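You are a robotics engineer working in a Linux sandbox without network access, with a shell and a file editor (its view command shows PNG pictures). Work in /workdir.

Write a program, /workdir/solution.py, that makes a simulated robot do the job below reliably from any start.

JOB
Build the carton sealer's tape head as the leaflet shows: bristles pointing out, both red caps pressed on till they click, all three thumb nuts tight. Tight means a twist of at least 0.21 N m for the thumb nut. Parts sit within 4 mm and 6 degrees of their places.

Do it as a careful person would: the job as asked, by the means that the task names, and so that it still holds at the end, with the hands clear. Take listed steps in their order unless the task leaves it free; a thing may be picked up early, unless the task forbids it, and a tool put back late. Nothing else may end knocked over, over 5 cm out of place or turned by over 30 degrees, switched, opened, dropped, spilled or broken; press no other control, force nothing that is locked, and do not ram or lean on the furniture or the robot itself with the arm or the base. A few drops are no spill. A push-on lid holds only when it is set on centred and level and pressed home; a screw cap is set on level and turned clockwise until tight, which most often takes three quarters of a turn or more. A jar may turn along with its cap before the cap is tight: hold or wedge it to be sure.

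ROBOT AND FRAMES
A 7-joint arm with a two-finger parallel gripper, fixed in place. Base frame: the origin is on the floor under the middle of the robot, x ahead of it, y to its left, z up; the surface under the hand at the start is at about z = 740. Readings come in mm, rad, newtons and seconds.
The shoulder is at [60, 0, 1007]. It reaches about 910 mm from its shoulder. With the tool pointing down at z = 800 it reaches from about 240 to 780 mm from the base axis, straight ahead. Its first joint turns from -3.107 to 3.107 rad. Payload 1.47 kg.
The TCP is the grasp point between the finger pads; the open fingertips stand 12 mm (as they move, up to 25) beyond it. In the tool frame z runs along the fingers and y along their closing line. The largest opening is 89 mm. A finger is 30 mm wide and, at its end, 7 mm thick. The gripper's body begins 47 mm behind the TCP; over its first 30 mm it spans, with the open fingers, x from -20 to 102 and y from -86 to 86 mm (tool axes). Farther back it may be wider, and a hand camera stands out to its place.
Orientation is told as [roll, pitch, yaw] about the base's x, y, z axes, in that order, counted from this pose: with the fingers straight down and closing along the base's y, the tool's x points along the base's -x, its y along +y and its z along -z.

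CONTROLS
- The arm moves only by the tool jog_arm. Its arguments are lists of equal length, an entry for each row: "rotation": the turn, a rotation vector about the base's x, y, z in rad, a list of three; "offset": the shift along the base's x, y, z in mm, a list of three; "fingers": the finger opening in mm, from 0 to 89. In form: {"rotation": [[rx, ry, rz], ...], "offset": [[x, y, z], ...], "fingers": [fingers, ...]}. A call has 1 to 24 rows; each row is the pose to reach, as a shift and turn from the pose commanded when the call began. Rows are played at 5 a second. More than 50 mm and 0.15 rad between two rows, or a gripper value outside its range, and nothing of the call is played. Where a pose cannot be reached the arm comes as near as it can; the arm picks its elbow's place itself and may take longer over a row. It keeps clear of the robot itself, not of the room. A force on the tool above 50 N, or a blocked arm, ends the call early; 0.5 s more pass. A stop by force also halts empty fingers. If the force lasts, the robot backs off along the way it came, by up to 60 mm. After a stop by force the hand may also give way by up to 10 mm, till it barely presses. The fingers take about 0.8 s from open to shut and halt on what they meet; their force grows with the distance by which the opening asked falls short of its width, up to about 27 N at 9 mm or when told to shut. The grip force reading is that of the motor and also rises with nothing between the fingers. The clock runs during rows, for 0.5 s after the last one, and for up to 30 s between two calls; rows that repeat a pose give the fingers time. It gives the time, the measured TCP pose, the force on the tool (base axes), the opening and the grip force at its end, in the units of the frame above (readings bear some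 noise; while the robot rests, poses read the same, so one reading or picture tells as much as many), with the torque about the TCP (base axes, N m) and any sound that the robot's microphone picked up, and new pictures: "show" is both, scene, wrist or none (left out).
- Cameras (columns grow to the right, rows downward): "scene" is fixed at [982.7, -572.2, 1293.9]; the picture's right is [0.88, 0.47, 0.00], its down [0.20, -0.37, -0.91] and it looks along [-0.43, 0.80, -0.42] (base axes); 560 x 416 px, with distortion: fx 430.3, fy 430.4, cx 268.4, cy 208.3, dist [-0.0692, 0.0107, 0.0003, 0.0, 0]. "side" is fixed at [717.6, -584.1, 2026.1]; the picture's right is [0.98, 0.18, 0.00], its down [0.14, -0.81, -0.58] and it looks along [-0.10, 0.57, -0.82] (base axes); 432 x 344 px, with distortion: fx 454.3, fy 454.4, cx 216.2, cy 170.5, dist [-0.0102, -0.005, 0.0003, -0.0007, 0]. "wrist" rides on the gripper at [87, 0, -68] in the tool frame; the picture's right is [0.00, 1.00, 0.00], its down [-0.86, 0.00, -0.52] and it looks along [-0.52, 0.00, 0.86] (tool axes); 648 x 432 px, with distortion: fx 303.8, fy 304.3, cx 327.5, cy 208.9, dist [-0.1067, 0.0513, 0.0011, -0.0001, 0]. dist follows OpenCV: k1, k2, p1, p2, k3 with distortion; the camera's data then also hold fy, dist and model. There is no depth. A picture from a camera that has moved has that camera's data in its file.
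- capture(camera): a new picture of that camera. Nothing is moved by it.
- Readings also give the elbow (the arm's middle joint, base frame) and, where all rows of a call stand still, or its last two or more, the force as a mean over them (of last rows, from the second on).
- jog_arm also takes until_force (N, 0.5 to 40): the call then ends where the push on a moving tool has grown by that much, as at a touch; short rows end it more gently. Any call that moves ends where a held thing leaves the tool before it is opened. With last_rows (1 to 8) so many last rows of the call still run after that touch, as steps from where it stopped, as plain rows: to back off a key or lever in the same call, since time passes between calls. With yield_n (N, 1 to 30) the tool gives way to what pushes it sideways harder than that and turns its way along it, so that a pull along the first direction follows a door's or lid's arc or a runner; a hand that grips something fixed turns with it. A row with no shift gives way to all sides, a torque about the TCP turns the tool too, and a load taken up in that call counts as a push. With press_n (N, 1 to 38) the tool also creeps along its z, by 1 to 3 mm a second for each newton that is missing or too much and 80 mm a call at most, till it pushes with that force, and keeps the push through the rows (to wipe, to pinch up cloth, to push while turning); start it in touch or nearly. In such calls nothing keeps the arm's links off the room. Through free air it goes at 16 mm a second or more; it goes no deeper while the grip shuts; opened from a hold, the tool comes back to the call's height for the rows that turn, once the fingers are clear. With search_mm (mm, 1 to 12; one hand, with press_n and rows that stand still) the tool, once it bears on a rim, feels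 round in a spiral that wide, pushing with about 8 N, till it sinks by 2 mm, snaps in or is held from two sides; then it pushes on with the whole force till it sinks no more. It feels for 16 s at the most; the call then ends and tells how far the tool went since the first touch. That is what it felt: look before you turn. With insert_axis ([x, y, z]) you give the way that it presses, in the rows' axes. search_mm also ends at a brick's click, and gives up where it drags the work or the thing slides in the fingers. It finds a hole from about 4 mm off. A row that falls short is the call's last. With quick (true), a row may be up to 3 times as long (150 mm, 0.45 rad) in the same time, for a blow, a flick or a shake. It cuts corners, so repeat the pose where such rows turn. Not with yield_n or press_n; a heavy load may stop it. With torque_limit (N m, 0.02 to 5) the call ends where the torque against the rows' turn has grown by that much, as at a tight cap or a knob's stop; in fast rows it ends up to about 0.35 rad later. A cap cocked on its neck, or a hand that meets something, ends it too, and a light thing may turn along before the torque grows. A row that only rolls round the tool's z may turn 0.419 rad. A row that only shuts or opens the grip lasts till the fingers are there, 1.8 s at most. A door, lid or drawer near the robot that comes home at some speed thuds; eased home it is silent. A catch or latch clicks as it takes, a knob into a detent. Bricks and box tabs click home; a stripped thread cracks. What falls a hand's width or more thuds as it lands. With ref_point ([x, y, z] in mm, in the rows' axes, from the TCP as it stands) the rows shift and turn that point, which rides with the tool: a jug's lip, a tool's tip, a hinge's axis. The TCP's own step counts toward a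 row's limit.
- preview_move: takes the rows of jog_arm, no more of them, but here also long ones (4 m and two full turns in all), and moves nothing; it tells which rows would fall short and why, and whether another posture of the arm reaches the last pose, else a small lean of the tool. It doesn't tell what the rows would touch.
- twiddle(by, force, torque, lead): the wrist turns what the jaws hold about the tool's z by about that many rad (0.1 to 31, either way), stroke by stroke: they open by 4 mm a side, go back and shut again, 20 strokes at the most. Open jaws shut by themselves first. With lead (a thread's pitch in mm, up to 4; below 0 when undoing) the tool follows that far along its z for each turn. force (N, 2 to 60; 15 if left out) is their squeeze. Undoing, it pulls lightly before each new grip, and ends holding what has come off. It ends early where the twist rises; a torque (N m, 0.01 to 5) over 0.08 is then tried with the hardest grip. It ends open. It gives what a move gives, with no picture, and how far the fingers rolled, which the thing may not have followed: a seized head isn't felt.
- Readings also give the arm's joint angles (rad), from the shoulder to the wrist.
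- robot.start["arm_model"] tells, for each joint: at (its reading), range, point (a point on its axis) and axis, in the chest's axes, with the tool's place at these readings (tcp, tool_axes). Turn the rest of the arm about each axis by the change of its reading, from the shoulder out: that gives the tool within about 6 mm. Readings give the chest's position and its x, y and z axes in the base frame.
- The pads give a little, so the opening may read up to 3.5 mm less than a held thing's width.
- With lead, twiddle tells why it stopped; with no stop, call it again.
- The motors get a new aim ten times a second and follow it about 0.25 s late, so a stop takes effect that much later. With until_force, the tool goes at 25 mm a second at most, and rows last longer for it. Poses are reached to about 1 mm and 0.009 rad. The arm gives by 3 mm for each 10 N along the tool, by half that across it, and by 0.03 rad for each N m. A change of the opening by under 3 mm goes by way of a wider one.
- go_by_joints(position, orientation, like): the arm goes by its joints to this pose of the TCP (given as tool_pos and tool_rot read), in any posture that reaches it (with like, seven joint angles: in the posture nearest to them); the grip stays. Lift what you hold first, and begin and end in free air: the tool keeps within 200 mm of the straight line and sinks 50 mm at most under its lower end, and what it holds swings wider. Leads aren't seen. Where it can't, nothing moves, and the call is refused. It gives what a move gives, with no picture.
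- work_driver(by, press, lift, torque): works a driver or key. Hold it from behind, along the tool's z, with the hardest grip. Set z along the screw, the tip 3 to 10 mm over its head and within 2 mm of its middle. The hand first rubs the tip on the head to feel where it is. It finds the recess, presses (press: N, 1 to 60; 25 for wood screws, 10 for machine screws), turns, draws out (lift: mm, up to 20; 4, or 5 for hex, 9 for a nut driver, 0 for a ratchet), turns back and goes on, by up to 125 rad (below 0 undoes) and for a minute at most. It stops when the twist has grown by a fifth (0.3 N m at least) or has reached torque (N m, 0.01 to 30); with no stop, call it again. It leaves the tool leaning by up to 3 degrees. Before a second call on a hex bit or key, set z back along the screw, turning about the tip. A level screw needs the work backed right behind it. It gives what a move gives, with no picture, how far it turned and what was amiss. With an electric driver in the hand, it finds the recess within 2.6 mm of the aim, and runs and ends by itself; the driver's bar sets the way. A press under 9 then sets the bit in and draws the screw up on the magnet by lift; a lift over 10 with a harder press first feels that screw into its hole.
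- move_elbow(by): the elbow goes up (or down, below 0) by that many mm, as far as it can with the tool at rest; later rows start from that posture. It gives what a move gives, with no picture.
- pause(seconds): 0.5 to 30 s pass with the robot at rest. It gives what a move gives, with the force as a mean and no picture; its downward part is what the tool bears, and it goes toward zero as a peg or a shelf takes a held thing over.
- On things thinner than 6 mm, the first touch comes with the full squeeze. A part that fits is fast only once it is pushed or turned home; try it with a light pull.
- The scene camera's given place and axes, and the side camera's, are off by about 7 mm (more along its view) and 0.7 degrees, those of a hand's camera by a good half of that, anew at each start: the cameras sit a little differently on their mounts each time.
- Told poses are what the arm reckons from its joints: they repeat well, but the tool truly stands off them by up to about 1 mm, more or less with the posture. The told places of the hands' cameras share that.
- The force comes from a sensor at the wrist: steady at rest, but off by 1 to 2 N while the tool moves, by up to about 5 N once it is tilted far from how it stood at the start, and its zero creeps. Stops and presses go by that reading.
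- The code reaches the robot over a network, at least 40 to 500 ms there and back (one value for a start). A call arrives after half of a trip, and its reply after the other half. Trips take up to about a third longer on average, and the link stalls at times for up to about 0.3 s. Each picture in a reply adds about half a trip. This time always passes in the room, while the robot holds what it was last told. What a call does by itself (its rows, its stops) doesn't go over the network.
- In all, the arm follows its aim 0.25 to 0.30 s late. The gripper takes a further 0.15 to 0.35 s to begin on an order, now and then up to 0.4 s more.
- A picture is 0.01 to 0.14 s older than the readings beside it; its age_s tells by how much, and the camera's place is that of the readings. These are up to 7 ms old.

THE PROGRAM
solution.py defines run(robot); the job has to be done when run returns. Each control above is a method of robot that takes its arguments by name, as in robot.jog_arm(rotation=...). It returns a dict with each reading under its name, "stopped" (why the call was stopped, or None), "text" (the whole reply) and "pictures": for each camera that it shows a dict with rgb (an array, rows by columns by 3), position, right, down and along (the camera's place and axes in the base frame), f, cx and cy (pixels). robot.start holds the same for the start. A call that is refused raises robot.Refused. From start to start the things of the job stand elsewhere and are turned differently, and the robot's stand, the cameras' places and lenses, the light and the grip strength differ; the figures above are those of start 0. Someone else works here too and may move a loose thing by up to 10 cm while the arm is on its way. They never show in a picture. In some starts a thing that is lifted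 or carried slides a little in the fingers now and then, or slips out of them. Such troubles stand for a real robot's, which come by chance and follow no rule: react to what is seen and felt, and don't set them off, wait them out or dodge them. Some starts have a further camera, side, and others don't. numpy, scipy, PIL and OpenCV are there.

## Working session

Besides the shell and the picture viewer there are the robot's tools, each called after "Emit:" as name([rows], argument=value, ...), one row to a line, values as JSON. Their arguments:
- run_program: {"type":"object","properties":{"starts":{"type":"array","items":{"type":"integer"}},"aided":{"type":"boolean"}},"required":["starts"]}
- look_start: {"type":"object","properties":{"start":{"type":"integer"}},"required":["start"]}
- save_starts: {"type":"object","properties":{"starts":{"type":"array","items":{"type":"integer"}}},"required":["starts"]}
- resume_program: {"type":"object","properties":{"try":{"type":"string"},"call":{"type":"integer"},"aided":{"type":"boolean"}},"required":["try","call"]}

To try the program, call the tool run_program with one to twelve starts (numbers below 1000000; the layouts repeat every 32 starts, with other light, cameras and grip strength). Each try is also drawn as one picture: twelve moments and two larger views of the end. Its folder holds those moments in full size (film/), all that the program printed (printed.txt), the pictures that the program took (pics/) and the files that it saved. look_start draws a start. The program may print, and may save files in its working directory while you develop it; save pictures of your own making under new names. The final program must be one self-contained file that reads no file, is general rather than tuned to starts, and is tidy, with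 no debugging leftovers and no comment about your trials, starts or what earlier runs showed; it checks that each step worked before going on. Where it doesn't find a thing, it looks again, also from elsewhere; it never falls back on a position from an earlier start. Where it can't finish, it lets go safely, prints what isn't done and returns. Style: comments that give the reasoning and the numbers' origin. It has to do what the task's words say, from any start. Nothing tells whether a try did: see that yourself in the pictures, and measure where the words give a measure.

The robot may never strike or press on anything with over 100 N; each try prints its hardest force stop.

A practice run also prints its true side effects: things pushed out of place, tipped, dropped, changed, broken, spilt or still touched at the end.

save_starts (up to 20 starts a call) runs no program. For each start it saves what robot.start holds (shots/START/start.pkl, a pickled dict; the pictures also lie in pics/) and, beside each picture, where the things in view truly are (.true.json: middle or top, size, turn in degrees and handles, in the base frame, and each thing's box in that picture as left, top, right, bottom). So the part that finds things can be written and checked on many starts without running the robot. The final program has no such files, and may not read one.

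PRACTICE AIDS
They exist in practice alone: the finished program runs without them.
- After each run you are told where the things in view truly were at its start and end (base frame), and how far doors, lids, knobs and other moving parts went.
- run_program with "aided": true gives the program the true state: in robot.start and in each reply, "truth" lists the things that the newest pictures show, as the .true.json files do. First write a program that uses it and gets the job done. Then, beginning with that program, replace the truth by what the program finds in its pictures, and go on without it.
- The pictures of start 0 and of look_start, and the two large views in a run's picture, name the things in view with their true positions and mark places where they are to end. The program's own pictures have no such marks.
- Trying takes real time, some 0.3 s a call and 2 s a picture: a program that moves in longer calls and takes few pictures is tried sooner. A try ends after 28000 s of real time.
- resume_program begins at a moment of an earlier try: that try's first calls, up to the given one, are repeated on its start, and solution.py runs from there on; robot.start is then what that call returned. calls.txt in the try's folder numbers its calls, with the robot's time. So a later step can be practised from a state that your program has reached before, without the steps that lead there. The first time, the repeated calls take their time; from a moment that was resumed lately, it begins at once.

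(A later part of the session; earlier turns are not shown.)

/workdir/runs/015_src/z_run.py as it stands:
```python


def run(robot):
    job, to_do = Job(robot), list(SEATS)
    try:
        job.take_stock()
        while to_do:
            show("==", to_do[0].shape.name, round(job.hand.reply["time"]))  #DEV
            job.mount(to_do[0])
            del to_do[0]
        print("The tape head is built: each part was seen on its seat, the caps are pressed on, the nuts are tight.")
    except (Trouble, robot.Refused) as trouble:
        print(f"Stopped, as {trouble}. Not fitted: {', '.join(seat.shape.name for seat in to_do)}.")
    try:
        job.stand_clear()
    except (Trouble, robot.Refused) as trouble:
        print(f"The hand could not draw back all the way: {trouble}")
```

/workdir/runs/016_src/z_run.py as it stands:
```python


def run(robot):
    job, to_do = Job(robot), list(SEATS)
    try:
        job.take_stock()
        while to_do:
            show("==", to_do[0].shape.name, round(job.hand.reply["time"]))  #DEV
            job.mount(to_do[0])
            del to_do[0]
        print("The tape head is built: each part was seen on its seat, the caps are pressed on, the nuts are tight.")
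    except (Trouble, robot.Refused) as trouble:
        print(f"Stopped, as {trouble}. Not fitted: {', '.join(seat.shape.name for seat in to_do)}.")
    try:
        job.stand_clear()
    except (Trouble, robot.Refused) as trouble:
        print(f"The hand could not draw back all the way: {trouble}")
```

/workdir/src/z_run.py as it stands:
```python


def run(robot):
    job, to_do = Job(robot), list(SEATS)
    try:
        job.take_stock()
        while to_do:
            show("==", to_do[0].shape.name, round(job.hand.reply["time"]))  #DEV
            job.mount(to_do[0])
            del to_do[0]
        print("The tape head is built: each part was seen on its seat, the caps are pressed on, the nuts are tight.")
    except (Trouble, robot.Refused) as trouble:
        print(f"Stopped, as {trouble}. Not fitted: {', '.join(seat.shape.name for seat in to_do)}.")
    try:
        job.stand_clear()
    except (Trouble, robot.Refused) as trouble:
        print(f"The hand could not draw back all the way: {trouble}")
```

Emit:
run_program(starts=[70,71,72,73,74,75,77,79,80,83,94,108])

```text
start 70: the program ran to its end; ended at 1373 s after 346 calls; force stops 0; side effects: none; picture: runs/016_start70/film.png
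truly, at the start (base frame, mm): tape head side plate middle [497.0, -113.0, 784.0], turned -106.0 degrees; black spacer middle [456.0, 103.0, 771.0], turned 113.0 degrees; black spacer middle [310.0, 328.0, 771.0], turned 56.0 degrees; black spacer middle [295.0, 269.0, 771.0], turned 21.0 degrees; white guide roller middle [552.0, 407.0, 767.0], turned 119.0 degrees; white guide roller middle [604.0, 400.0, 767.0], turned -161.0 degrees; knurled brass roller middle [367.0, 299.0, 776.0], turned -92.0 degrees; yellow swing arm middle [350.0, -482.0, 775.0], turned -86.0 degrees; orange rubber roller middle [343.0, 49.0, 765.0], turned -179.0 degrees; yellow swing arm middle [644.0, -233.0, 775.0], turned 86.0 degrees; orange rubber roller middle [317.0, 186.0, 765.0], turned -161.0 degrees; black link bar middle [331.0, -75.0, 759.0], turned -99.0 degrees; blue tape brush middle [542.0, -569.0, 770.0], turned 95.0 degrees; cover plate middle [664.0, -432.0, 771.0], turned 177.0 degrees; red retaining cap middle [660.0, 246.0, 748.0], turned 76.0 degrees; red retaining cap middle [642.0, -89.0, 748.0], turned 9.0 degrees
truly, at the end (base frame, mm): tape head side plate middle [497.0, -113.0, 784.0], turned -106.0 degrees; black spacer middle [570.0, -19.0, 780.0], turned 156.0 degrees; black spacer middle [494.0, -112.0, 780.0], turned 5.0 degrees; black spacer middle [510.0, -230.0, 780.0], turned -145.0 degrees; white guide roller middle [557.0, -55.0, 782.0], turned 148.0 degrees; white guide roller middle [517.0, -193.0, 782.0], turned 49.0 degrees; knurled brass roller middle [537.0, -124.0, 782.0], turned -76.0 degrees; yellow swing arm middle [453.0, -171.0, 784.0], turned -161.0 degrees; orange rubber roller middle [462.0, -5.0, 782.0], turned 65.0 degrees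; yellow swing arm middle [491.0, -40.0, 784.0], turned 129.0 degrees; orange rubber roller middle [410.0, -185.0, 782.0], turned -150.0 degrees; black link bar middle [465.0, -103.0, 760.0], turned -106.0 degrees; blue tape brush middle [438.0, -96.0, 779.0], turned -106.0 degrees; cover plate middle [498.0, -112.0, 827.0], turned -106.0 degrees; red retaining cap middle [411.0, -186.0, 816.0], turned 11.0 degrees; red retaining cap middle [462.0, -5.0, 816.0], turned -58.0 degrees
thumb nut: stands up to 0.37 N m
thumb nut: stands up to 0.30 N m
thumb nut: stands up to 0.42 N m
The tape head is built: each part was seen on its seat, the caps are pressed on, the nuts are tight.

start 71: the program ran to its end; ended at 1485 s after 502 calls; force stops 0; side effects: none; picture: runs/016_start71/film.png
truly, at the start (base frame, mm): tape head side plate middle [544.0, -68.0, 784.0], turned -92.0 degrees; black spacer middle [436.0, 85.0, 771.0], turned -138.0 degrees; black spacer middle [625.0, 382.0, 771.0], turned 85.0 degrees; black spacer middle [470.0, 336.0, 771.0], turned 131.0 degrees; white guide roller middle [442.0, 22.0, 767.0], turned -168.0 degrees; white guide roller middle [276.0, 308.0, 776.0], turned -179.0 degrees; knurled brass roller middle [518.0, 153.0, 767.0], turned -164.0 degrees; yellow swing arm middle [354.0, -487.0, 775.0], turned -178.0 degrees; orange rubber roller middle [495.0, 244.0, 765.0], turned -22.0 degrees; yellow swing arm middle [387.0, -316.0, 775.0], turned 96.0 degrees; orange rubber roller middle [590.0, 167.0, 765.0], turned 137.0 degrees; black link bar middle [314.0, -53.0, 759.0], turned -88.0 degrees; blue tape brush middle [432.0, -204.0, 770.0], turned 119.0 degrees; cover plate middle [552.0,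 -382.0, 772.0], turned 86.0 degrees; red retaining cap middle [457.0, 426.0, 748.0], turned 167.0 degrees; red retaining cap middle [670.0, 328.0, 748.0], turned 97.0 degrees
truly, at the end (base frame, mm): tape head side plate middle [544.0, -68.0, 784.0], turned -92.0 degrees; black spacer middle [436.0, 85.0, 771.0], turned -138.0 degrees; black spacer middle [625.0, 382.0, 771.0], turned 85.0 degrees; black spacer middle [470.0, 336.0, 771.0], turned 131.0 degrees; white guide roller middle [587.0, 2.0, 782.0], turned -97.0 degrees; white guide roller middle [578.0, -37.0, 776.0], turned 110.0 degrees; knurled brass roller middle [518.0, 153.0, 767.0], turned -164.0 degrees; yellow swing arm middle [515.0, -135.0, 784.0], turned -147.0 degrees; orange rubber roller middle [477.0, -159.0, 782.0], turned 32.0 degrees; yellow swing arm middle [520.0, 1.0, 784.0], turned 143.0 degrees; orange rubber roller middle [484.0, 28.0, 782.0], turned 78.0 degrees; black link bar middle [510.0, -67.0, 760.0], turned 88.0 degrees; blue tape brush middle [482.0, -66.0, 779.0], turned -92.0 degrees; cover plate middle [552.0, -382.0, 772.0], turned 86.0 degrees; red retaining cap middle [484.0, 28.0, 816.0], turned 124.0 degrees; red retaining cap middle [477.0, -160.0, 816.0], turned 111.0 degrees
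link bar: stopped in row 9: the held thing left the tool; the commanded pose is now the measured one
red cap: stopped in row 13: the held thing left the tool; the commanded pose is now the measured one
red cap: it is not on its seat
white roller: stopped in row 24: the held thing left the tool; the commanded pose is now the measured one
white roller: none is in sight
white roller: none is in sight
white roller: none is in sight
white roller: none is in sight
white roller: none is in sight
white roller: none is in sight
white roller: none is in sight
Stopped, as the white roller could not be fitted. Not fitted: white roller, brass roller, black spacer, black spacer, black spacer, cover plate, thumb nut, thumb nut, thumb nut.

start 72: the program ran to its end; ended at 1639 s after 422 calls; force stops 0; side effects: none; picture: runs/016_start72/film.png
truly, at the start (base frame, mm): tape head side plate middle [521.0, -150.0, 784.0], turned -97.0 degrees; black spacer middle [361.0, 136.0, 780.0], turned -17.0 degrees; black spacer middle [610.0, 62.0, 771.0], turned 163.0 degrees; black spacer middle [319.0, -103.0, 771.0], turned 24.0 degrees; white guide roller middle [655.0, 13.0, 767.0], turned -52.0 degrees; white guide roller middle [389.0, 320.0, 767.0], turned -45.0 degrees; knurled brass roller middle [331.0, -18.0, 767.0], turned 28.0 degrees; yellow swing arm middle [356.0, -460.0, 775.0], turned 109.0 degrees; orange rubber roller middle [775.0, 95.0, 765.0], turned -128.0 degrees; yellow swing arm middle [455.0, -347.0, 775.0], turned 39.0 degrees; orange rubber roller middle [545.0, 25.0, 765.0], turned 83.0 degrees; black link bar middle [379.0, -162.0, 759.0], turned -85.0 degrees; blue tape brush middle [677.0, -470.0, 770.0], turned -68.0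 degrees; cover plate middle [478.0, -624.0, 756.0], turned 2.0 degrees; red retaining cap middle [578.0, 133.0, 748.0], turned 76.0 degrees; red retaining cap middle [312.0, 342.0, 748.0], turned -176.0 degrees
truly, at the end (base frame, mm): tape head side plate middle [521.0, -150.0, 784.0], turned -96.0 degrees; black spacer middle [517.0, -150.0, 780.0], turned 46.0 degrees; black spacer middle [577.0, -45.0, 780.0], turned -179.0 degrees; black spacer middle [553.0, -264.0, 780.0], turned -88.0 degrees; white guide roller middle [570.0, -83.0, 782.0], turned 12.0 degrees; white guide roller middle [554.0, -226.0, 782.0], turned 171.0 degrees; knurled brass roller middle [561.0, -154.0, 782.0], turned 63.0 degrees; yellow swing arm middle [487.0, -214.0, 784.0], turned -151.0 degrees; orange rubber roller middle [447.0, -236.0, 782.0], turned 133.0 degrees; yellow swing arm middle [502.0, -79.0, 784.0], turned 138.0 degrees; orange rubber roller middle [469.0, -49.0, 782.0], turned 35.0 degrees; black link bar middle [487.0, -146.0, 760.0], turned -96.0 degrees; blue tape brush middle [460.0, -142.0, 779.0], turned -96.0 degrees; cover plate middle [521.0, -149.0, 827.0], turned -97.0 degrees; red retaining cap middle [469.0, -49.0, 816.0], turned -4.0 degrees; red retaining cap middle [447.0, -236.0, 816.0], turned 130.0 degrees
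orange roller: it slipped out of the fingers
black spacer: it has slid too far in the fingers
cover plate: it slipped out of the fingers
cover plate: stopped in row 13: the held thing left the tool; the commanded pose is now the measured one
thumb nut: stands up to 0.33 N m
thumb nut: stands up to 0.33 N m
thumb nut: stands up to 0.36 N m
The tape head is built: each part was seen on its seat, the caps are pressed on, the nuts are tight.

start 73: the program ran to its end; ended at 1425 s after 349 calls; force stops 0; side effects: none; picture: runs/016_start73/film.png
truly, at the start (base frame, mm): tape head side plate middle [568.0, -95.0, 784.0], turned -70.0 degrees; black spacer middle [563.0, 93.0, 771.0], turned -74.0 degrees; black spacer middle [405.0, 357.0, 771.0], turned -116.0 degrees; black spacer middle [372.0, 39.0, 771.0], turned 99.0 degrees; white guide roller middle [429.0, -116.0, 767.0], turned 79.0 degrees; white guide roller middle [585.0, 149.0, 767.0], turned -132.0 degrees; knurled brass roller middle [272.0, -132.0, 767.0], turned -171.0 degrees; yellow swing arm middle [304.0, -268.0, 775.0], turned 79.0 degrees; orange rubber roller middle [568.0, 283.0, 765.0], turned -16.0 degrees; yellow swing arm middle [527.0, -301.0, 775.0], turned 43.0 degrees; orange rubber roller middle [312.0, 238.0, 765.0], turned 12.0 degrees; black link bar middle [355.0, -100.0, 759.0], turned -94.0 degrees; blue tape brush middle [404.0, -501.0, 770.0], turned -126.0 degrees; cover plate middle [604.0, -537.0, 766.0], turned -49.0 degrees; red retaining cap middle [659.0, 222.0, 748.0], turned -21.0 degrees; red retaining cap middle [604.0, 336.0, 748.0], turned 62.0 degrees
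truly, at the end (base frame, mm): tape head side plate middle [568.0, -95.0, 784.0], turned -70.0 degrees; black spacer middle [572.0, 24.0, 780.0], turned -170.0 degrees; black spacer middle [565.0, -96.0, 780.0], turned -173.0 degrees; black spacer middle [647.0, -183.0, 780.0], turned 104.0 degrees; white guide roller middle [583.0, -13.0, 782.0], turned 154.0 degrees; white guide roller middle [631.0, -149.0, 782.0], turned 122.0 degrees; knurled brass roller middle [607.0, -81.0, 782.0], turned -103.0 degrees; yellow swing arm middle [566.0, -168.0, 784.0], turned -124.0 degrees; orange rubber roller middle [477.0, -28.0, 782.0], turned -64.0 degrees; yellow swing arm middle [520.0, -40.0, 784.0], turned 165.0 degrees; orange rubber roller middle [541.0, -205.0, 782.0], turned -25.0 degrees; black link bar middle [536.0, -107.0, 760.0], turned -70.0 degrees; blue tape brush middle [510.0, -116.0, 779.0], turned -70.0 degrees; cover plate middle [568.0, -95.0, 827.0], turned -70.0 degrees; red retaining cap middle [477.0, -28.0, 816.0], turned -132.0 degrees; red retaining cap middle [541.0, -205.0, 816.0], turned -38.0 degrees
thumb nut: stands up to 0.35 N m
thumb nut: stands up to 0.31 N m
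thumb nut: stands up to 0.28 N m
The tape head is built: each part was seen on its seat, the caps are pressed on, the nuts are tight.

start 74: the program ran to its end; ended at 1458 s after 378 calls; force stops 0; side effects: none; picture: runs/016_start74/film.png
truly, at the start (base frame, mm): tape head side plate middle [469.0, 78.0, 784.0], turned 89.0 degrees; black spacer middle [462.0, 274.0, 780.0], turned -101.0 degrees; black spacer middle [584.0, 155.0, 771.0], turned 116.0 degrees; black spacer middle [429.0, 391.0, 780.0], turned 151.0 degrees; white guide roller middle [633.0, 28.0, 767.0], turned -4.0 degrees; white guide roller middle [721.0, 302.0, 767.0], turned 67.0 degrees; knurled brass roller middle [311.0, 390.0, 767.0], turned -156.0 degrees; yellow swing arm middle [433.0, -94.0, 775.0], turned -178.0 degrees; orange rubber roller middle [570.0, 257.0, 765.0], turned 178.0 degrees; yellow swing arm middle [571.0, -119.0, 775.0], turned 23.0 degrees; orange rubber roller middle [299.0, 246.0, 765.0], turned 36.0 degrees; black link bar middle [348.0, 84.0, 759.0], turned -97.0 degrees; blue tape brush middle [338.0, -201.0, 770.0], turned -125.0 degrees; cover plate middle [548.0, -307.0, 772.0], turned 160.0 degrees; red retaining cap middle [586.0, 340.0, 748.0], turned 107.0 degrees; red retaining cap middle [520.0, 348.0, 748.0], turned -51.0 degrees
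truly, at the end (base frame, mm): tape head side plate middle [469.0, 78.0, 784.0], turned 90.0 degrees; black spacer middle [425.0, 188.0, 780.0], turned -62.0 degrees; black spacer middle [423.0, -32.0, 780.0], turned -160.0 degrees; black spacer middle [472.0, 78.0, 780.0], turned 62.0 degrees; white guide roller middle [426.0, 6.0, 782.0], turned 93.0 degrees; white guide roller middle [428.0, 150.0, 782.0], turned -145.0 degrees; knurled brass roller middle [427.0, 79.0, 782.0], turned 160.0 degrees; yellow swing arm middle [495.0, 10.0, 784.0], turned -35.0 degrees; orange rubber roller middle [531.0, -16.0, 782.0], turned 180.0 degrees; yellow swing arm middle [496.0, 146.0, 784.0], turned 35.0 degrees; orange rubber roller middle [532.0, 172.0, 782.0], turned 55.0 degrees; black link bar middle [503.0, 78.0, 760.0], turned -90.0 degrees; blue tape brush middle [530.0, 78.0, 779.0], turned 90.0 degrees; cover plate middle [469.0, 78.0, 827.0], turned 89.0 degrees; red retaining cap middle [531.0, -16.0, 816.0], turned 72.0 degrees; red retaining cap middle [532.0, 172.0, 816.0], turned -55.0 degrees
red cap: the fingers shut to 0 mm, not 18
thumb nut: stands up to 0.28 N m
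thumb nut: stands up to 0.33 N m
thumb nut: stands up to 0.37 N m
The tape head is built: each part was seen on its seat, the caps are pressed on, the nuts are tight.

start 75: the program ran to its end; ended at 1423 s after 354 calls; force stops 0; side effects: none; picture: runs/016_start75/film.png
truly, at the start (base frame, mm): tape head side plate middle [539.0, -10.0, 784.0], turned 10.0 degrees; black spacer middle [521.0, 295.0, 771.0], turned -155.0 degrees; black spacer middle [329.0, 102.0, 771.0], turned 107.0 degrees; black spacer middle [526.0, 350.0, 771.0], turned -128.0 degrees; white guide roller middle [685.0, 228.0, 767.0], turned -33.0 degrees; white guide roller middle [367.0, 55.0, 767.0], turned 80.0 degrees; knurled brass roller middle [319.0, 338.0, 767.0], turned 56.0 degrees; yellow swing arm middle [320.0, -223.0, 775.0], turned 82.0 degrees; orange rubber roller middle [639.0, 412.0, 765.0], turned 35.0 degrees; yellow swing arm middle [642.0, -247.0, 775.0], turned -80.0 degrees; orange rubber roller middle [314.0, 434.0, 765.0], turned 156.0 degrees; black link bar middle [320.0, -45.0, 759.0], turned -96.0 degrees; blue tape brush middle [335.0, -427.0, 770.0], turned 105.0 degrees; cover plate middle [459.0, -291.0, 772.0], turned -95.0 degrees; red retaining cap middle [644.0, 117.0, 748.0], turned 126.0 degrees; red retaining cap middle [629.0, 188.0, 748.0], turned 32.0 degrees
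truly, at the end (base frame, mm): tape head side plate middle [539.0, -9.0, 784.0], turned 10.0 degrees; black spacer middle [639.0, 53.0, 780.0], turned 124.0 degrees; black spacer middle [423.0, 16.0, 780.0], turned 134.0 degrees; black spacer middle [539.0, -13.0, 780.0], turned 179.0 degrees; white guide roller middle [461.0, 20.0, 782.0], turned -36.0 degrees; white guide roller middle [603.0, 44.0, 782.0], turned 135.0 degrees; knurled brass roller middle [532.0, 31.0, 782.0], turned -116.0 degrees; yellow swing arm middle [611.0, -24.0, 784.0], turned -45.0 degrees; orange rubber roller middle [457.0, -88.0, 782.0], turned 137.0 degrees; yellow swing arm middle [476.0, -47.0, 784.0], turned -115.0 degrees; orange rubber roller middle [643.0, -56.0, 782.0], turned -15.0 degrees; black link bar middle [545.0, -43.0, 760.0], turned 10.0 degrees; blue tape brush middle [550.0, -70.0, 779.0], turned 11.0 degrees; cover plate middle [539.0, -9.0, 827.0], turned 9.0 degrees; red retaining cap middle [457.0, -88.0, 816.0], turned 162.0 degrees; red retaining cap middle [642.0, -56.0, 816.0], turned -52.0 degrees
thumb nut: stands up to 0.32 N m
thumb nut: stands up to 0.30 N m
thumb nut: stands up to 0.26 N m
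The tape head is built: each part was seen on its seat, the caps are pressed on, the nuts are tight.

start 77: the program ran to its end; ended at 705 s after 265 calls; force stops 0; side effects: none; picture: runs/016_start77/film.png
truly, at the start (base frame, mm): tape head side plate middle [476.0, 376.0, 784.0], turned -48.0 degrees; black spacer middle [345.0, 496.0, 771.0], turned -79.0 degrees; black spacer middle [447.0, 613.0, 771.0], turned 53.0 degrees; black spacer middle [408.0, 582.0, 771.0], turned -98.0 degrees; white guide roller middle [638.0, 375.0, 767.0], turned -68.0 degrees; white guide roller middle [380.0, 796.0, 767.0], turned 146.0 degrees; knurled brass roller middle [271.0, 319.0, 767.0], turned -129.0 degrees; yellow swing arm middle [582.0, 200.0, 775.0], turned -179.0 degrees; orange rubber roller middle [99.0, 623.0, 765.0], turned -80.0 degrees; yellow swing arm middle [663.0, 68.0, 775.0], turned 145.0 degrees; orange rubber roller middle [274.0, 631.0, 765.0], turned 51.0 degrees; black link bar middle [385.0, 249.0, 759.0], turned -24.0 degrees; blue tape brush middle [807.0, 30.0, 770.0], turned -45.0 degrees; cover plate middle [903.0, 203.0, 771.0], turned 115.0 degrees; red retaining cap middle [343.0, 616.0, 748.0], turned -72.0 degrees; red retaining cap middle [331.0, 378.0, 748.0], turned 171.0 degrees
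truly, at the end (base frame, mm): tape head side plate middle [476.0, 376.0, 784.0], turned -48.0 degrees; black spacer middle [345.0, 496.0, 771.0], turned -79.0 degrees; black spacer middle [447.0, 613.0, 771.0], turned 53.0 degrees; black spacer middle [408.0, 582.0, 771.0], turned -98.0 degrees; white guide roller middle [638.0, 375.0, 767.0], turned -68.0 degrees; white guide roller middle [380.0, 796.0, 767.0], turned 146.0 degrees; knurled brass roller middle [271.0, 319.0, 767.0], turned -129.0 degrees; yellow swing arm middle [410.0, 408.0, 784.0], turned -173.0 degrees; orange rubber roller middle [167.0, 744.0, 758.0], turned 85.0 degrees; yellow swing arm middle [502.0, 308.0, 784.0], turned -103.0 degrees; orange rubber roller middle [365.0, 403.0, 782.0], turned -12.0 degrees; black link bar middle [450.0, 353.0, 761.0], turned -47.0 degrees; blue tape brush middle [431.0, 335.0, 779.0], turned -48.0 degrees; cover plate middle [903.0, 203.0, 771.0], turned 115.0 degrees; red retaining cap middle [343.0, 616.0, 748.0], turned -72.0 degrees; red retaining cap middle [331.0, 378.0, 748.0], turned 171.0 degrees
orange roller: stopped in row 11: the held thing left the tool; the commanded pose is now the measured one
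orange roller: the fingers shut to 52 mm, not 49
orange roller: the fingers shut to 52 mm, not 49
orange roller: the fingers shut to 52 mm, not 49
orange roller: the fingers shut to 52 mm, not 49
orange roller: the fingers shut to 52 mm, not 49
orange roller: the fingers shut to 52 mm, not 49
orange roller: the fingers shut to 52 mm, not 49
Stopped, as the orange roller could not be fitted. Not fitted: orange roller, red cap, red cap, white roller, white roller, brass roller, black spacer, black spacer, black spacer, cover plate, thumb nut, thumb nut, thumb nut.

start 79: the program ran to its end; ended at 1564 s after 422 calls; force stops 0; side effects: none; picture: runs/016_start79/film.png
truly, at the start (base frame, mm): tape head side plate middle [548.0, -129.0, 784.0], turned -90.0 degrees; black spacer middle [533.0, 233.0, 771.0], turned 70.0 degrees; black spacer middle [548.0, 175.0, 771.0], turned 126.0 degrees; black spacer middle [324.0, 230.0, 771.0], turned -109.0 degrees; white guide roller middle [374.0, -20.0, 767.0], turned 115.0 degrees; white guide roller middle [759.0, 213.0, 767.0], turned -36.0 degrees; knurled brass roller middle [604.0, 60.0, 767.0], turned -158.0 degrees; yellow swing arm middle [342.0, -383.0, 775.0], turned -89.0 degrees; orange rubber roller middle [315.0, 153.0, 765.0], turned -47.0 degrees; yellow swing arm middle [448.0, -157.0, 775.0], turned 90.0 degrees; orange rubber roller middle [568.0, 342.0, 765.0], turned -102.0 degrees; black link bar middle [326.0, -120.0, 759.0], turned -90.0 degrees; blue tape brush middle [400.0, -553.0, 770.0], turned -70.0 degrees; cover plate middle [524.0, -400.0, 772.0], turned -21.0 degrees; red retaining cap middle [344.0, 316.0, 748.0], turned -38.0 degrees; red retaining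 cap middle [606.0, 180.0, 748.0], turned 152.0 degrees
truly, at the end (base frame, mm): tape head side plate middle [548.0, -129.0, 784.0], turned -90.0 degrees; black spacer middle [545.0, -129.0, 780.0], turned 51.0 degrees; black spacer middle [593.0, -19.0, 780.0], turned 119.0 degrees; black spacer middle [593.0, -238.0, 780.0], turned 141.0 degrees; white guide roller middle [590.0, -57.0, 782.0], turned -158.0 degrees; white guide roller middle [590.0, -201.0, 782.0], turned -118.0 degrees; knurled brass roller middle [590.0, -128.0, 782.0], turned -133.0 degrees; yellow swing arm middle [523.0, -197.0, 784.0], turned -144.0 degrees; orange rubber roller middle [486.0, -35.0, 782.0], turned -128.0 degrees; yellow swing arm middle [522.0, -61.0, 784.0], turned 145.0 degrees; orange rubber roller middle [487.0, -224.0, 782.0], turned -43.0 degrees; black link bar middle [515.0, -129.0, 760.0], turned -90.0 degrees; blue tape brush middle [487.0, -129.0, 779.0], turned -91.0 degrees; cover plate middle [548.0, -128.0, 827.0], turned -90.0 degrees; red retaining cap middle [487.0, -224.0, 816.0], turned -129.0 degrees; red retaining cap middle [485.0, -35.0, 816.0], turned 174.0 degrees
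orange roller: stopped in row 15: the held thing left the tool; the commanded pose is now the measured one
black spacer: stopped in row 12: the held thing left the tool; the commanded pose is now the measured one
black spacer: stopped in row 20: the held thing left the tool; the commanded pose is now the measured one
cover plate: it is not on its seat
thumb nut: stands up to 0.36 N m
thumb nut: stands up to 0.29 N m
thumb nut: stands up to 0.38 N m
The tape head is built: each part was seen on its seat, the caps are pressed on, the nuts are tight.

start 80: the program ran to its end; ended at 1468 s after 387 calls; force stops 0; side effects: none; picture: runs/016_start80/film.png
truly, at the start (base frame, mm): tape head side plate middle [569.0, 289.0, 784.0], turned 146.0 degrees; black spacer middle [112.0, 693.0, 771.0], turned -99.0 degrees; black spacer middle [344.0, 140.0, 771.0], turned -176.0 degrees; black spacer middle [393.0, 676.0, 771.0], turned 81.0 degrees; white guide roller middle [150.0, 627.0, 751.0], turned -135.0 degrees; white guide roller middle [340.0, 716.0, 767.0], turned -134.0 degrees; knurled brass roller middle [180.0, 691.0, 767.0], turned -78.0 degrees; yellow swing arm middle [445.0, 81.0, 775.0], turned 142.0 degrees; orange rubber roller middle [229.0, 345.0, 758.0], turned -33.0 degrees; yellow swing arm middle [415.0, 257.0, 775.0], turned -28.0 degrees; orange rubber roller middle [427.0, 611.0, 765.0], turned 172.0 degrees; black link bar middle [342.0, 222.0, 759.0], turned -45.0 degrees; blue tape brush middle [488.0, 166.0, 770.0], turned -156.0 degrees; cover plate middle [758.0, 34.0, 769.0], turned -43.0 degrees; red retaining cap middle [265.0, 637.0, 748.0], turned -130.0 degrees; red retaining cap middle [403.0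, 416.0, 748.0], turned -104.0 degrees
truly, at the end (base frame, mm): tape head side plate middle [569.0, 289.0, 784.0], turned 146.0 degrees; black spacer middle [571.0, 292.0, 780.0], turned 119.0 degrees; black spacer middle [635.0, 190.0, 780.0], turned 102.0 degrees; black spacer middle [453.0, 314.0, 780.0], turned 146.0 degrees; white guide roller middle [486.0, 296.0, 782.0], turned -131.0 degrees; white guide roller middle [605.0, 214.0, 782.0], turned 104.0 degrees; knurled brass roller middle [546.0, 255.0, 782.0], turned -55.0 degrees; yellow swing arm middle [528.0, 349.0, 784.0], turned 91.0 degrees; orange rubber roller middle [528.0, 394.0, 782.0], turned 78.0 degrees; yellow swing arm middle [640.0, 272.0, 784.0], turned 20.0 degrees; orange rubber roller middle [683.0, 288.0, 782.0], turned 124.0 degrees; black link bar middle [588.0, 317.0, 760.0], turned -34.0 degrees; blue tape brush middle [604.0, 340.0, 779.0], turned 146.0 degrees; cover plate middle [570.0, 289.0, 827.0], turned 146.0 degrees; red retaining cap middle [528.0, 394.0, 816.0], turned 145.0 degrees; red retaining cap middle [683.0, 288.0, 816.0], turned 95.0 degrees
red cap: the fingers shut to 0 mm, not 18
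thumb nut: stands up to 0.24 N m
thumb nut: stands up to 0.30 N m
thumb nut: stands up to 0.29 N m
The tape head is built: each part was seen on its seat, the caps are pressed on, the nuts are tight.

start 83: the program ran to its end; ended at 1587 s after 406 calls; force stops 0; side effects: none; picture: runs/016_start83/film.png
truly, at the start (base frame, mm): tape head side plate middle [476.0, 26.0, 784.0], turned -91.0 degrees; black spacer middle [579.0, 81.0, 771.0], turned 134.0 degrees; black spacer middle [596.0, 407.0, 771.0], turned 71.0 degrees; black spacer middle [430.0, 542.0, 771.0], turned -133.0 degrees; white guide roller middle [271.0, 240.0, 767.0], turned -138.0 degrees; white guide roller middle [268.0, 354.0, 767.0], turned 75.0 degrees; knurled brass roller middle [414.0, 191.0, 776.0], turned 46.0 degrees; yellow swing arm middle [272.0, -262.0, 775.0], turned 75.0 degrees; orange rubber roller middle [543.0, 493.0, 765.0], turned -19.0 degrees; yellow swing arm middle [435.0, -254.0, 775.0], turned -106.0 degrees; orange rubber roller middle [538.0, 267.0, 765.0], turned -41.0 degrees; black link bar middle [283.0, -29.0, 759.0], turned -87.0 degrees; blue tape brush middle [339.0, -167.0, 770.0], turned 76.0 degrees; cover plate middle [580.0, -291.0, 770.0], turned 99.0 degrees; red retaining cap middle [272.0, 412.0, 748.0], turned 74.0 degrees; red retaining cap middle [264.0, 284.0, 748.0], turned -118.0 degrees
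truly, at the end (base frame, mm): tape head side plate middle [476.0, 26.0, 784.0], turned -91.0 degrees; black spacer middle [523.0, 135.0, 780.0], turned -173.0 degrees; black spacer middle [518.0, -85.0, 780.0], turned -54.0 degrees; black spacer middle [472.0, 26.0, 780.0], turned -95.0 degrees; white guide roller middle [518.0, 97.0, 782.0], turned -144.0 degrees; white guide roller middle [516.0, -47.0, 782.0], turned -66.0 degrees; knurled brass roller middle [517.0, 25.0, 782.0], turned -41.0 degrees; yellow swing arm middle [447.0, -41.0, 784.0], turned -147.0 degrees; orange rubber roller middle [410.0, -66.0, 782.0], turned 30.0 degrees; yellow swing arm middle [452.0, 95.0, 784.0], turned 143.0 degrees; orange rubber roller middle [416.0, 123.0, 782.0], turned -52.0 degrees; black link bar middle [442.0, 27.0, 760.0], turned 88.0 degrees; blue tape brush middle [415.0, 27.0, 779.0], turned -91.0 degrees; cover plate middle [475.0, 26.0, 827.0], turned -91.0 degrees; red retaining cap middle [410.0, -66.0, 816.0], turned 15.0 degrees; red retaining cap middle [416.0, 123.0, 816.0], turned 155.0 degrees
black spacer: stopped in row 9: the held thing left the tool; the commanded pose is now the measured one
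black spacer: stopped in row 8: the held thing left the tool; the commanded pose is now the measured one
thumb nut: stands up to 0.30 N m
thumb nut: stands up to 0.24 N m
thumb nut: stands up to 0.29 N m
thumb nut: the side plate is not where it was
thumb nut: stands up to 0.26 N m
The tape head is built: each part was seen on its seat, the caps are pressed on, the nuts are tight.

start 94: the program ran to its end; ended at 795 s after 295 calls; force stops 0; side effects: none; picture: runs/016_start94/film.png
truly, at the start (base frame, mm): tape head side plate middle [579.0, -61.0, 784.0], turned -102.0 degrees; black spacer middle [332.0, 185.0, 771.0], turned 73.0 degrees; black spacer middle [553.0, 307.0, 771.0], turned -18.0 degrees; black spacer middle [554.0, 378.0, 771.0], turned 52.0 degrees; white guide roller middle [672.0, 248.0, 767.0], turned -130.0 degrees; white guide roller middle [305.0, 337.0, 767.0], turned -60.0 degrees; knurled brass roller middle [318.0, 120.0, 767.0], turned 132.0 degrees; yellow swing arm middle [338.0, -249.0, 775.0], turned -87.0 degrees; orange rubber roller middle [603.0, 177.0, 765.0], turned -88.0 degrees; yellow swing arm middle [450.0, -260.0, 775.0], turned 13.0 degrees; orange rubber roller middle [612.0, 260.0, 765.0], turned -8.0 degrees; black link bar middle [314.0, -50.0, 759.0], turned -90.0 degrees; blue tape brush middle [333.0, -435.0, 770.0], turned 109.0 degrees; cover plate middle [526.0, -453.0, 773.0], turned 3.0 degrees; red retaining cap middle [723.0, 206.0, 748.0], turned 173.0 degrees; red retaining cap middle [546.0, 224.0, 748.0], turned 22.0 degrees
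truly, at the end (base frame, mm): tape head side plate middle [579.0, -61.0, 784.0], turned -101.0 degrees; black spacer middle [332.0, 185.0, 771.0], turned 73.0 degrees; black spacer middle [553.0, 307.0, 771.0], turned -18.0 degrees; black spacer middle [554.0, 378.0, 771.0], turned 52.0 degrees; white guide roller middle [672.0, 248.0, 767.0], turned -130.0 degrees; white guide roller middle [305.0, 337.0, 767.0], turned -60.0 degrees; knurled brass roller middle [318.0, 120.0, 767.0], turned 132.0 degrees; yellow swing arm middle [567.0, 11.0, 795.0], turned 134.0 degrees; orange rubber roller middle [603.0, 177.0, 765.0], turned -88.0 degrees; yellow swing arm middle [593.0, -77.0, 761.0], turned 100.0 degrees; orange rubber roller middle [612.0, 260.0, 765.0], turned -8.0 degrees; black link bar middle [314.0, -50.0, 759.0], turned -90.0 degrees; blue tape brush middle [333.0, -435.0, 770.0], turned 109.0 degrees; cover plate middle [526.0, -453.0, 773.0], turned 3.0 degrees; red retaining cap middle [723.0, 206.0, 748.0], turned 173.0 degrees; red retaining cap middle [546.0, 224.0, 748.0], turned 22.0 degrees
swing arm: stopped in row 21: the held thing left the tool; the commanded pose is now the measured one
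swing arm: stopped in row 8: the held thing left the tool; the commanded pose is now the measured one
swing arm: it is not on its seat
swing arm: it is not on its seat
swing arm: it is not on its seat
swing arm: it is not on its seat
swing arm: it is not on its seat
swing arm: it is not on its seat
Stopped, as the swing arm could not be fitted. Not fitted: swing arm, swing arm, link bar, tape brush, orange roller, orange roller, red cap, red cap, white roller, white roller, brass roller, black spacer, black spacer, black spacer, cover plate, thumb nut, thumb nut, thumb nut.

start 108: the program ran to its end; ended at 1647 s after 417 calls; force stops 0; side effects: none; picture: runs/016_start108/film.png
truly, at the start (base frame, mm): tape head side plate middle [573.0, 343.0, 784.0], turned 45.0 degrees; black spacer middle [434.0, 649.0, 771.0], turned 35.0 degrees; black spacer middle [437.0, 461.0, 771.0], turned -37.0 degrees; black spacer middle [255.0, 472.0, 780.0], turned -132.0 degrees; white guide roller middle [486.0, 478.0, 767.0], turned 130.0 degrees; white guide roller middle [367.0, 563.0, 767.0], turned -64.0 degrees; knurled brass roller middle [452.0, 137.0, 767.0], turned 102.0 degrees; yellow swing arm middle [548.0, 63.0, 775.0], turned -58.0 degrees; orange rubber roller middle [184.0, 687.0, 765.0], turned 117.0 degrees; yellow swing arm middle [687.0, 319.0, 775.0], turned -137.0 degrees; orange rubber roller middle [301.0, 727.0, 765.0], turned -75.0 degrees; black link bar middle [357.0, 254.0, 759.0], turned -44.0 degrees; blue tape brush middle [645.0, 189.0, 770.0], turned -30.0 degrees; cover plate middle [803.0, 59.0, 756.0], turned 9.0 degrees; red retaining cap middle [90.0, 483.0, 748.0], turned 37.0 degrees; red retaining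 cap middle [541.0, 459.0, 748.0], turned -89.0 degrees
truly, at the end (base frame, mm): tape head side plate middle [572.0, 343.0, 784.0], turned 46.0 degrees; black spacer middle [574.0, 341.0, 780.0], turned -21.0 degrees; black spacer middle [463.0, 296.0, 780.0], turned -6.0 degrees; black spacer middle [616.0, 453.0, 780.0], turned -123.0 degrees; white guide roller middle [492.0, 320.0, 782.0], turned 119.0 degrees; white guide roller middle [593.0, 423.0, 782.0], turned -41.0 degrees; knurled brass roller middle [542.0, 372.0, 782.0], turned 16.0 degrees; yellow swing arm middle [638.0, 373.0, 784.0], turned -9.0 degrees; orange rubber roller middle [682.0, 366.0, 782.0], turned -52.0 degrees; yellow swing arm middle [543.0, 276.0, 784.0], turned -79.0 degrees; orange rubber roller middle [552.0, 232.0, 782.0], turned -31.0 degrees; black link bar middle [596.0, 320.0, 760.0], turned 46.0 degrees; blue tape brush middle [616.0, 300.0, 779.0], turned 45.0 degrees; cover plate middle [572.0, 343.0, 827.0], turned 46.0 degrees; red retaining cap middle [682.0, 366.0, 816.0], turned 27.0 degrees; red retaining cap middle [552.0, 232.0, 816.0], turned -77.0 degrees
cover plate: it slipped out of the fingers
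thumb nut: stands up to 0.31 N m
thumb nut: it has not come tight
thumb nut: stands up to 0.33 N m
thumb nut: stopped in row 16: the held thing left the tool; the commanded pose is now the measured one
thumb nut: stands up to 0.40 N m
The tape head is built: each part was seen on its seat, the caps are pressed on, the nuts are tight.
```

```bash
cd /workdir
ls runs/016_start71 runs/016_start71/pics | head -20; head -c 1500 runs/016_start71/calls.txt; echo; sed -n 215,262p runs/016_start71/calls.txt | cut -c1-160; cat pv.py; cat replay.py
```

```text
runs/016_start71:
calls.txt
film
film.png
pics
printed.txt
solution.py

runs/016_start71/pics:
000_scene.json
000_scene.png
000_side.json
000_side.png
000_wrist.json
000_wrist.png
005_wrist.json
005_wrist.png
007_wrist.json
007_wrist.png
010_wrist.json
1 0.8 s jog_arm
2 4.3 s go_by_joints
3 6.3 s jog_arm
4 6.4 s capture
5 8.8 s jog_arm
6 8.9 s capture
7 11.4 s jog_arm
8 11.5 s capture
9 14.0 s jog_arm
10 14.1 s capture
11 15.4 s jog_arm
12 17.9 s go_by_joints
13 19.8 s jog_arm
14 19.9 s capture
15 21.5 s jog_arm
16 21.6 s capture
17 23.9 s jog_arm
18 24.0 s capture
19 26.4 s jog_arm
20 26.5 s capture
21 28.8 s jog_arm
22 28.9 s capture
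23 30.2 s jog_arm
24 32.5 s go_by_joints
25 34.0 s jog_arm
26 34.0 s capture
27 67.2 s jog_arm
28 67.3 s capture
29 71.3 s jog_arm
30 71.4 s capture
31 73.5 s jog_arm
32 76.6 s go_by_joints
33 78.7 s jog_arm
34 78.8 s capture
35 112.6 s jog_arm
36 112.7 s capture
37 120.9 s jog_arm
38 122.3 s jog_arm
39 122.4 s capture
40 124.0 s jog_arm
41 128.0 s jog_arm
42 128.1 s capture
43 131.8 s jog_arm
44 131.9 s capture
45 134.4 s jog_arm
46 137.6 s jog_arm
47 139.7 s jog_arm
48 141.2 s jog_arm
49 141.2 s capture
50 149.2 s jog_arm
51 149.3 s capture
52 155.6 s jog_arm
53 157.0 s jog_arm
54 157.1 s capture
55 158.6 s jog_arm
56 162.3 s jog_arm
57 162.4 s capture
58 163.9 s jog_arm
59 164.0 s capture
60 166.5 s jog_arm
61 169.7 s jog_arm
62 170.9 s jog_arm
63 172.3 s jog_arm
64 172.4 s capture
65 177.1 s jog_arm
66 177.1 s capture
67 182.8 s jog_arm
68 184.1 s jog_arm
69 184.1 s capture
70 185.8 s jog_arm
71 188.4 s jog_arm
72 189.7 s jog_arm
73 191.1 s jog_arm
74 193.7 s jog_arm
75 193.8 s capture
76 195.6 s jog_arm
77 195.7 s capture
78 198.2 s jog_arm
79 198.2 s capture
80 230.7 s jog_arm
81 230.8 
215 674.7 s jog_arm
216 676.1 s jog_arm
217 676.2 s capture
218 677.7 s jog_arm
219 682.6 s jog_arm
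220 682.7 s capture
221 684.2 s jog_arm
222 684.3 s capture
223 686.9 s jog_arm
224 688.7 s jog_arm
225 690.4 s jog_arm
226 691.8 s jog_arm
227 691.9 s capture
228 695.2 s jog_arm
229 695.3 s capture
230 698.6 s jog_arm
231 700.1 s jog_arm
232 702.1 s jog_arm
233 702.2 s capture
234 704.0 s jog_arm
235 704.1 s capture
236 705.8 s jog_arm
237 705.9 s capture
238 721.5 s jog_arm
239 721.6 s capture
240 738.1 s jog_arm
241 739.3 s jog_arm
242 739.4 s capture
243 740.7 s jog_arm
244 742.1 s jog_arm
245 742.2 s capture
246 755.6 s jog_arm
247 755.7 s capture
248 770.6 s jog_arm
249 772.0 s jog_arm
250 772.1 s capture
251 773.6 s jog_arm
252 777.7 s jog_arm
253 777.8 s capture
254 779.4 s jog_arm
255 779.5 s capture
256 781.9 s jog_arm
257 784.9 s jog_arm
258 786.1 s jog_arm
259 787.5 s jog_arm
260 787.6 s capture
261 803.5 s jog_arm
262 803.6 s capture
"""pv.py out cols rundir call[:x0,y0,x1,y1,scale] ... : montage of the wrist pictures taken at these calls"""
import sys,pickle,glob,os,cv2
from mont import mont
def files(d):
    L=pickle.load(open(d+'/log.pkl','rb'));F=sorted(glob.glob(d+'/pics/*_wrist.png'),key=lambda f:int(os.path.basename(f).split('_')[0]))
    return dict(zip([i for i,l in enumerate(L) if isinstance(l[2],dict) and l[2].get('pictures',{}).get('wrist')],F))
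if __name__=='__main__':
    O=[];crop=(0,0,648,432,1)
    for a in sys.argv[3:]:
        if a.startswith('runs'): F=files(a)
        elif ',' in a: crop=eval(a)
        else:
            k=max(i for i in F if i<=int(a));im=cv2.resize(cv2.imread(F[k])[crop[1]:crop[3],crop[0]:crop[2]],None,fx=crop[4],fy=crop[4],interpolation=cv2.INTER_CUBIC)
            O.append(cv2.putText(im,str(k),(3,15),0,.5,(255,255,0)))
    cv2.imwrite(sys.argv[1],mont(O,int(sys.argv[2])))
"""replay.py rundir : runs the current src on the logged replies (as long as the calls agree by name)"""
from lib import *
import lib
class Refused(Exception): pass
class End(Exception): pass
class Fake:
    Refused=Refused
    def __init__(s,d,stop=None):
        s.L=pickle.load(open(d+'/log.pkl','rb'));s.F=sorted(glob.glob(d+'/pics/*_wrist.png'),key=lambda f:int(os.path.basename(f).split('_')[0]));s.i=0;s.p=0;s.start=dict(s.L[0][2],pictures={'wrist':dict(rgb=cv2.imread(s.F[0])[:,:,::-1])});s.stop=stop
    def __getattr__(s,n):
        def call(**k):
            s.i+=1;lib._N[0]=s.i
            if s.i>=len(s.L) or s.L[s.i][0]!=n or s.i==s.stop: raise End(s.i,n)
            o=s.L[s.i][2]
            if isinstance(o,str): raise Refused(o)
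            if o.get('pictures',{}).get('wrist'):
                s.p+=1;o=dict(o,pictures={'wrist':dict(o['pictures']['wrist'],rgb=cv2.imread(s.F[s.p])[:,:,::-1].copy())})
            return o
        return call
exec(open('/workdir/'+os.environ.get('SRC','src')+'/z_run.py').read(),lib.__dict__);os.environ.get('RUN') and exec(open(os.environ['RUN']).read(),lib.__dict__);exec(open('/workdir/dev.py').read(),lib.__dict__)
if __name__=='__main__': lib._run(Fake(sys.argv[1]))
```

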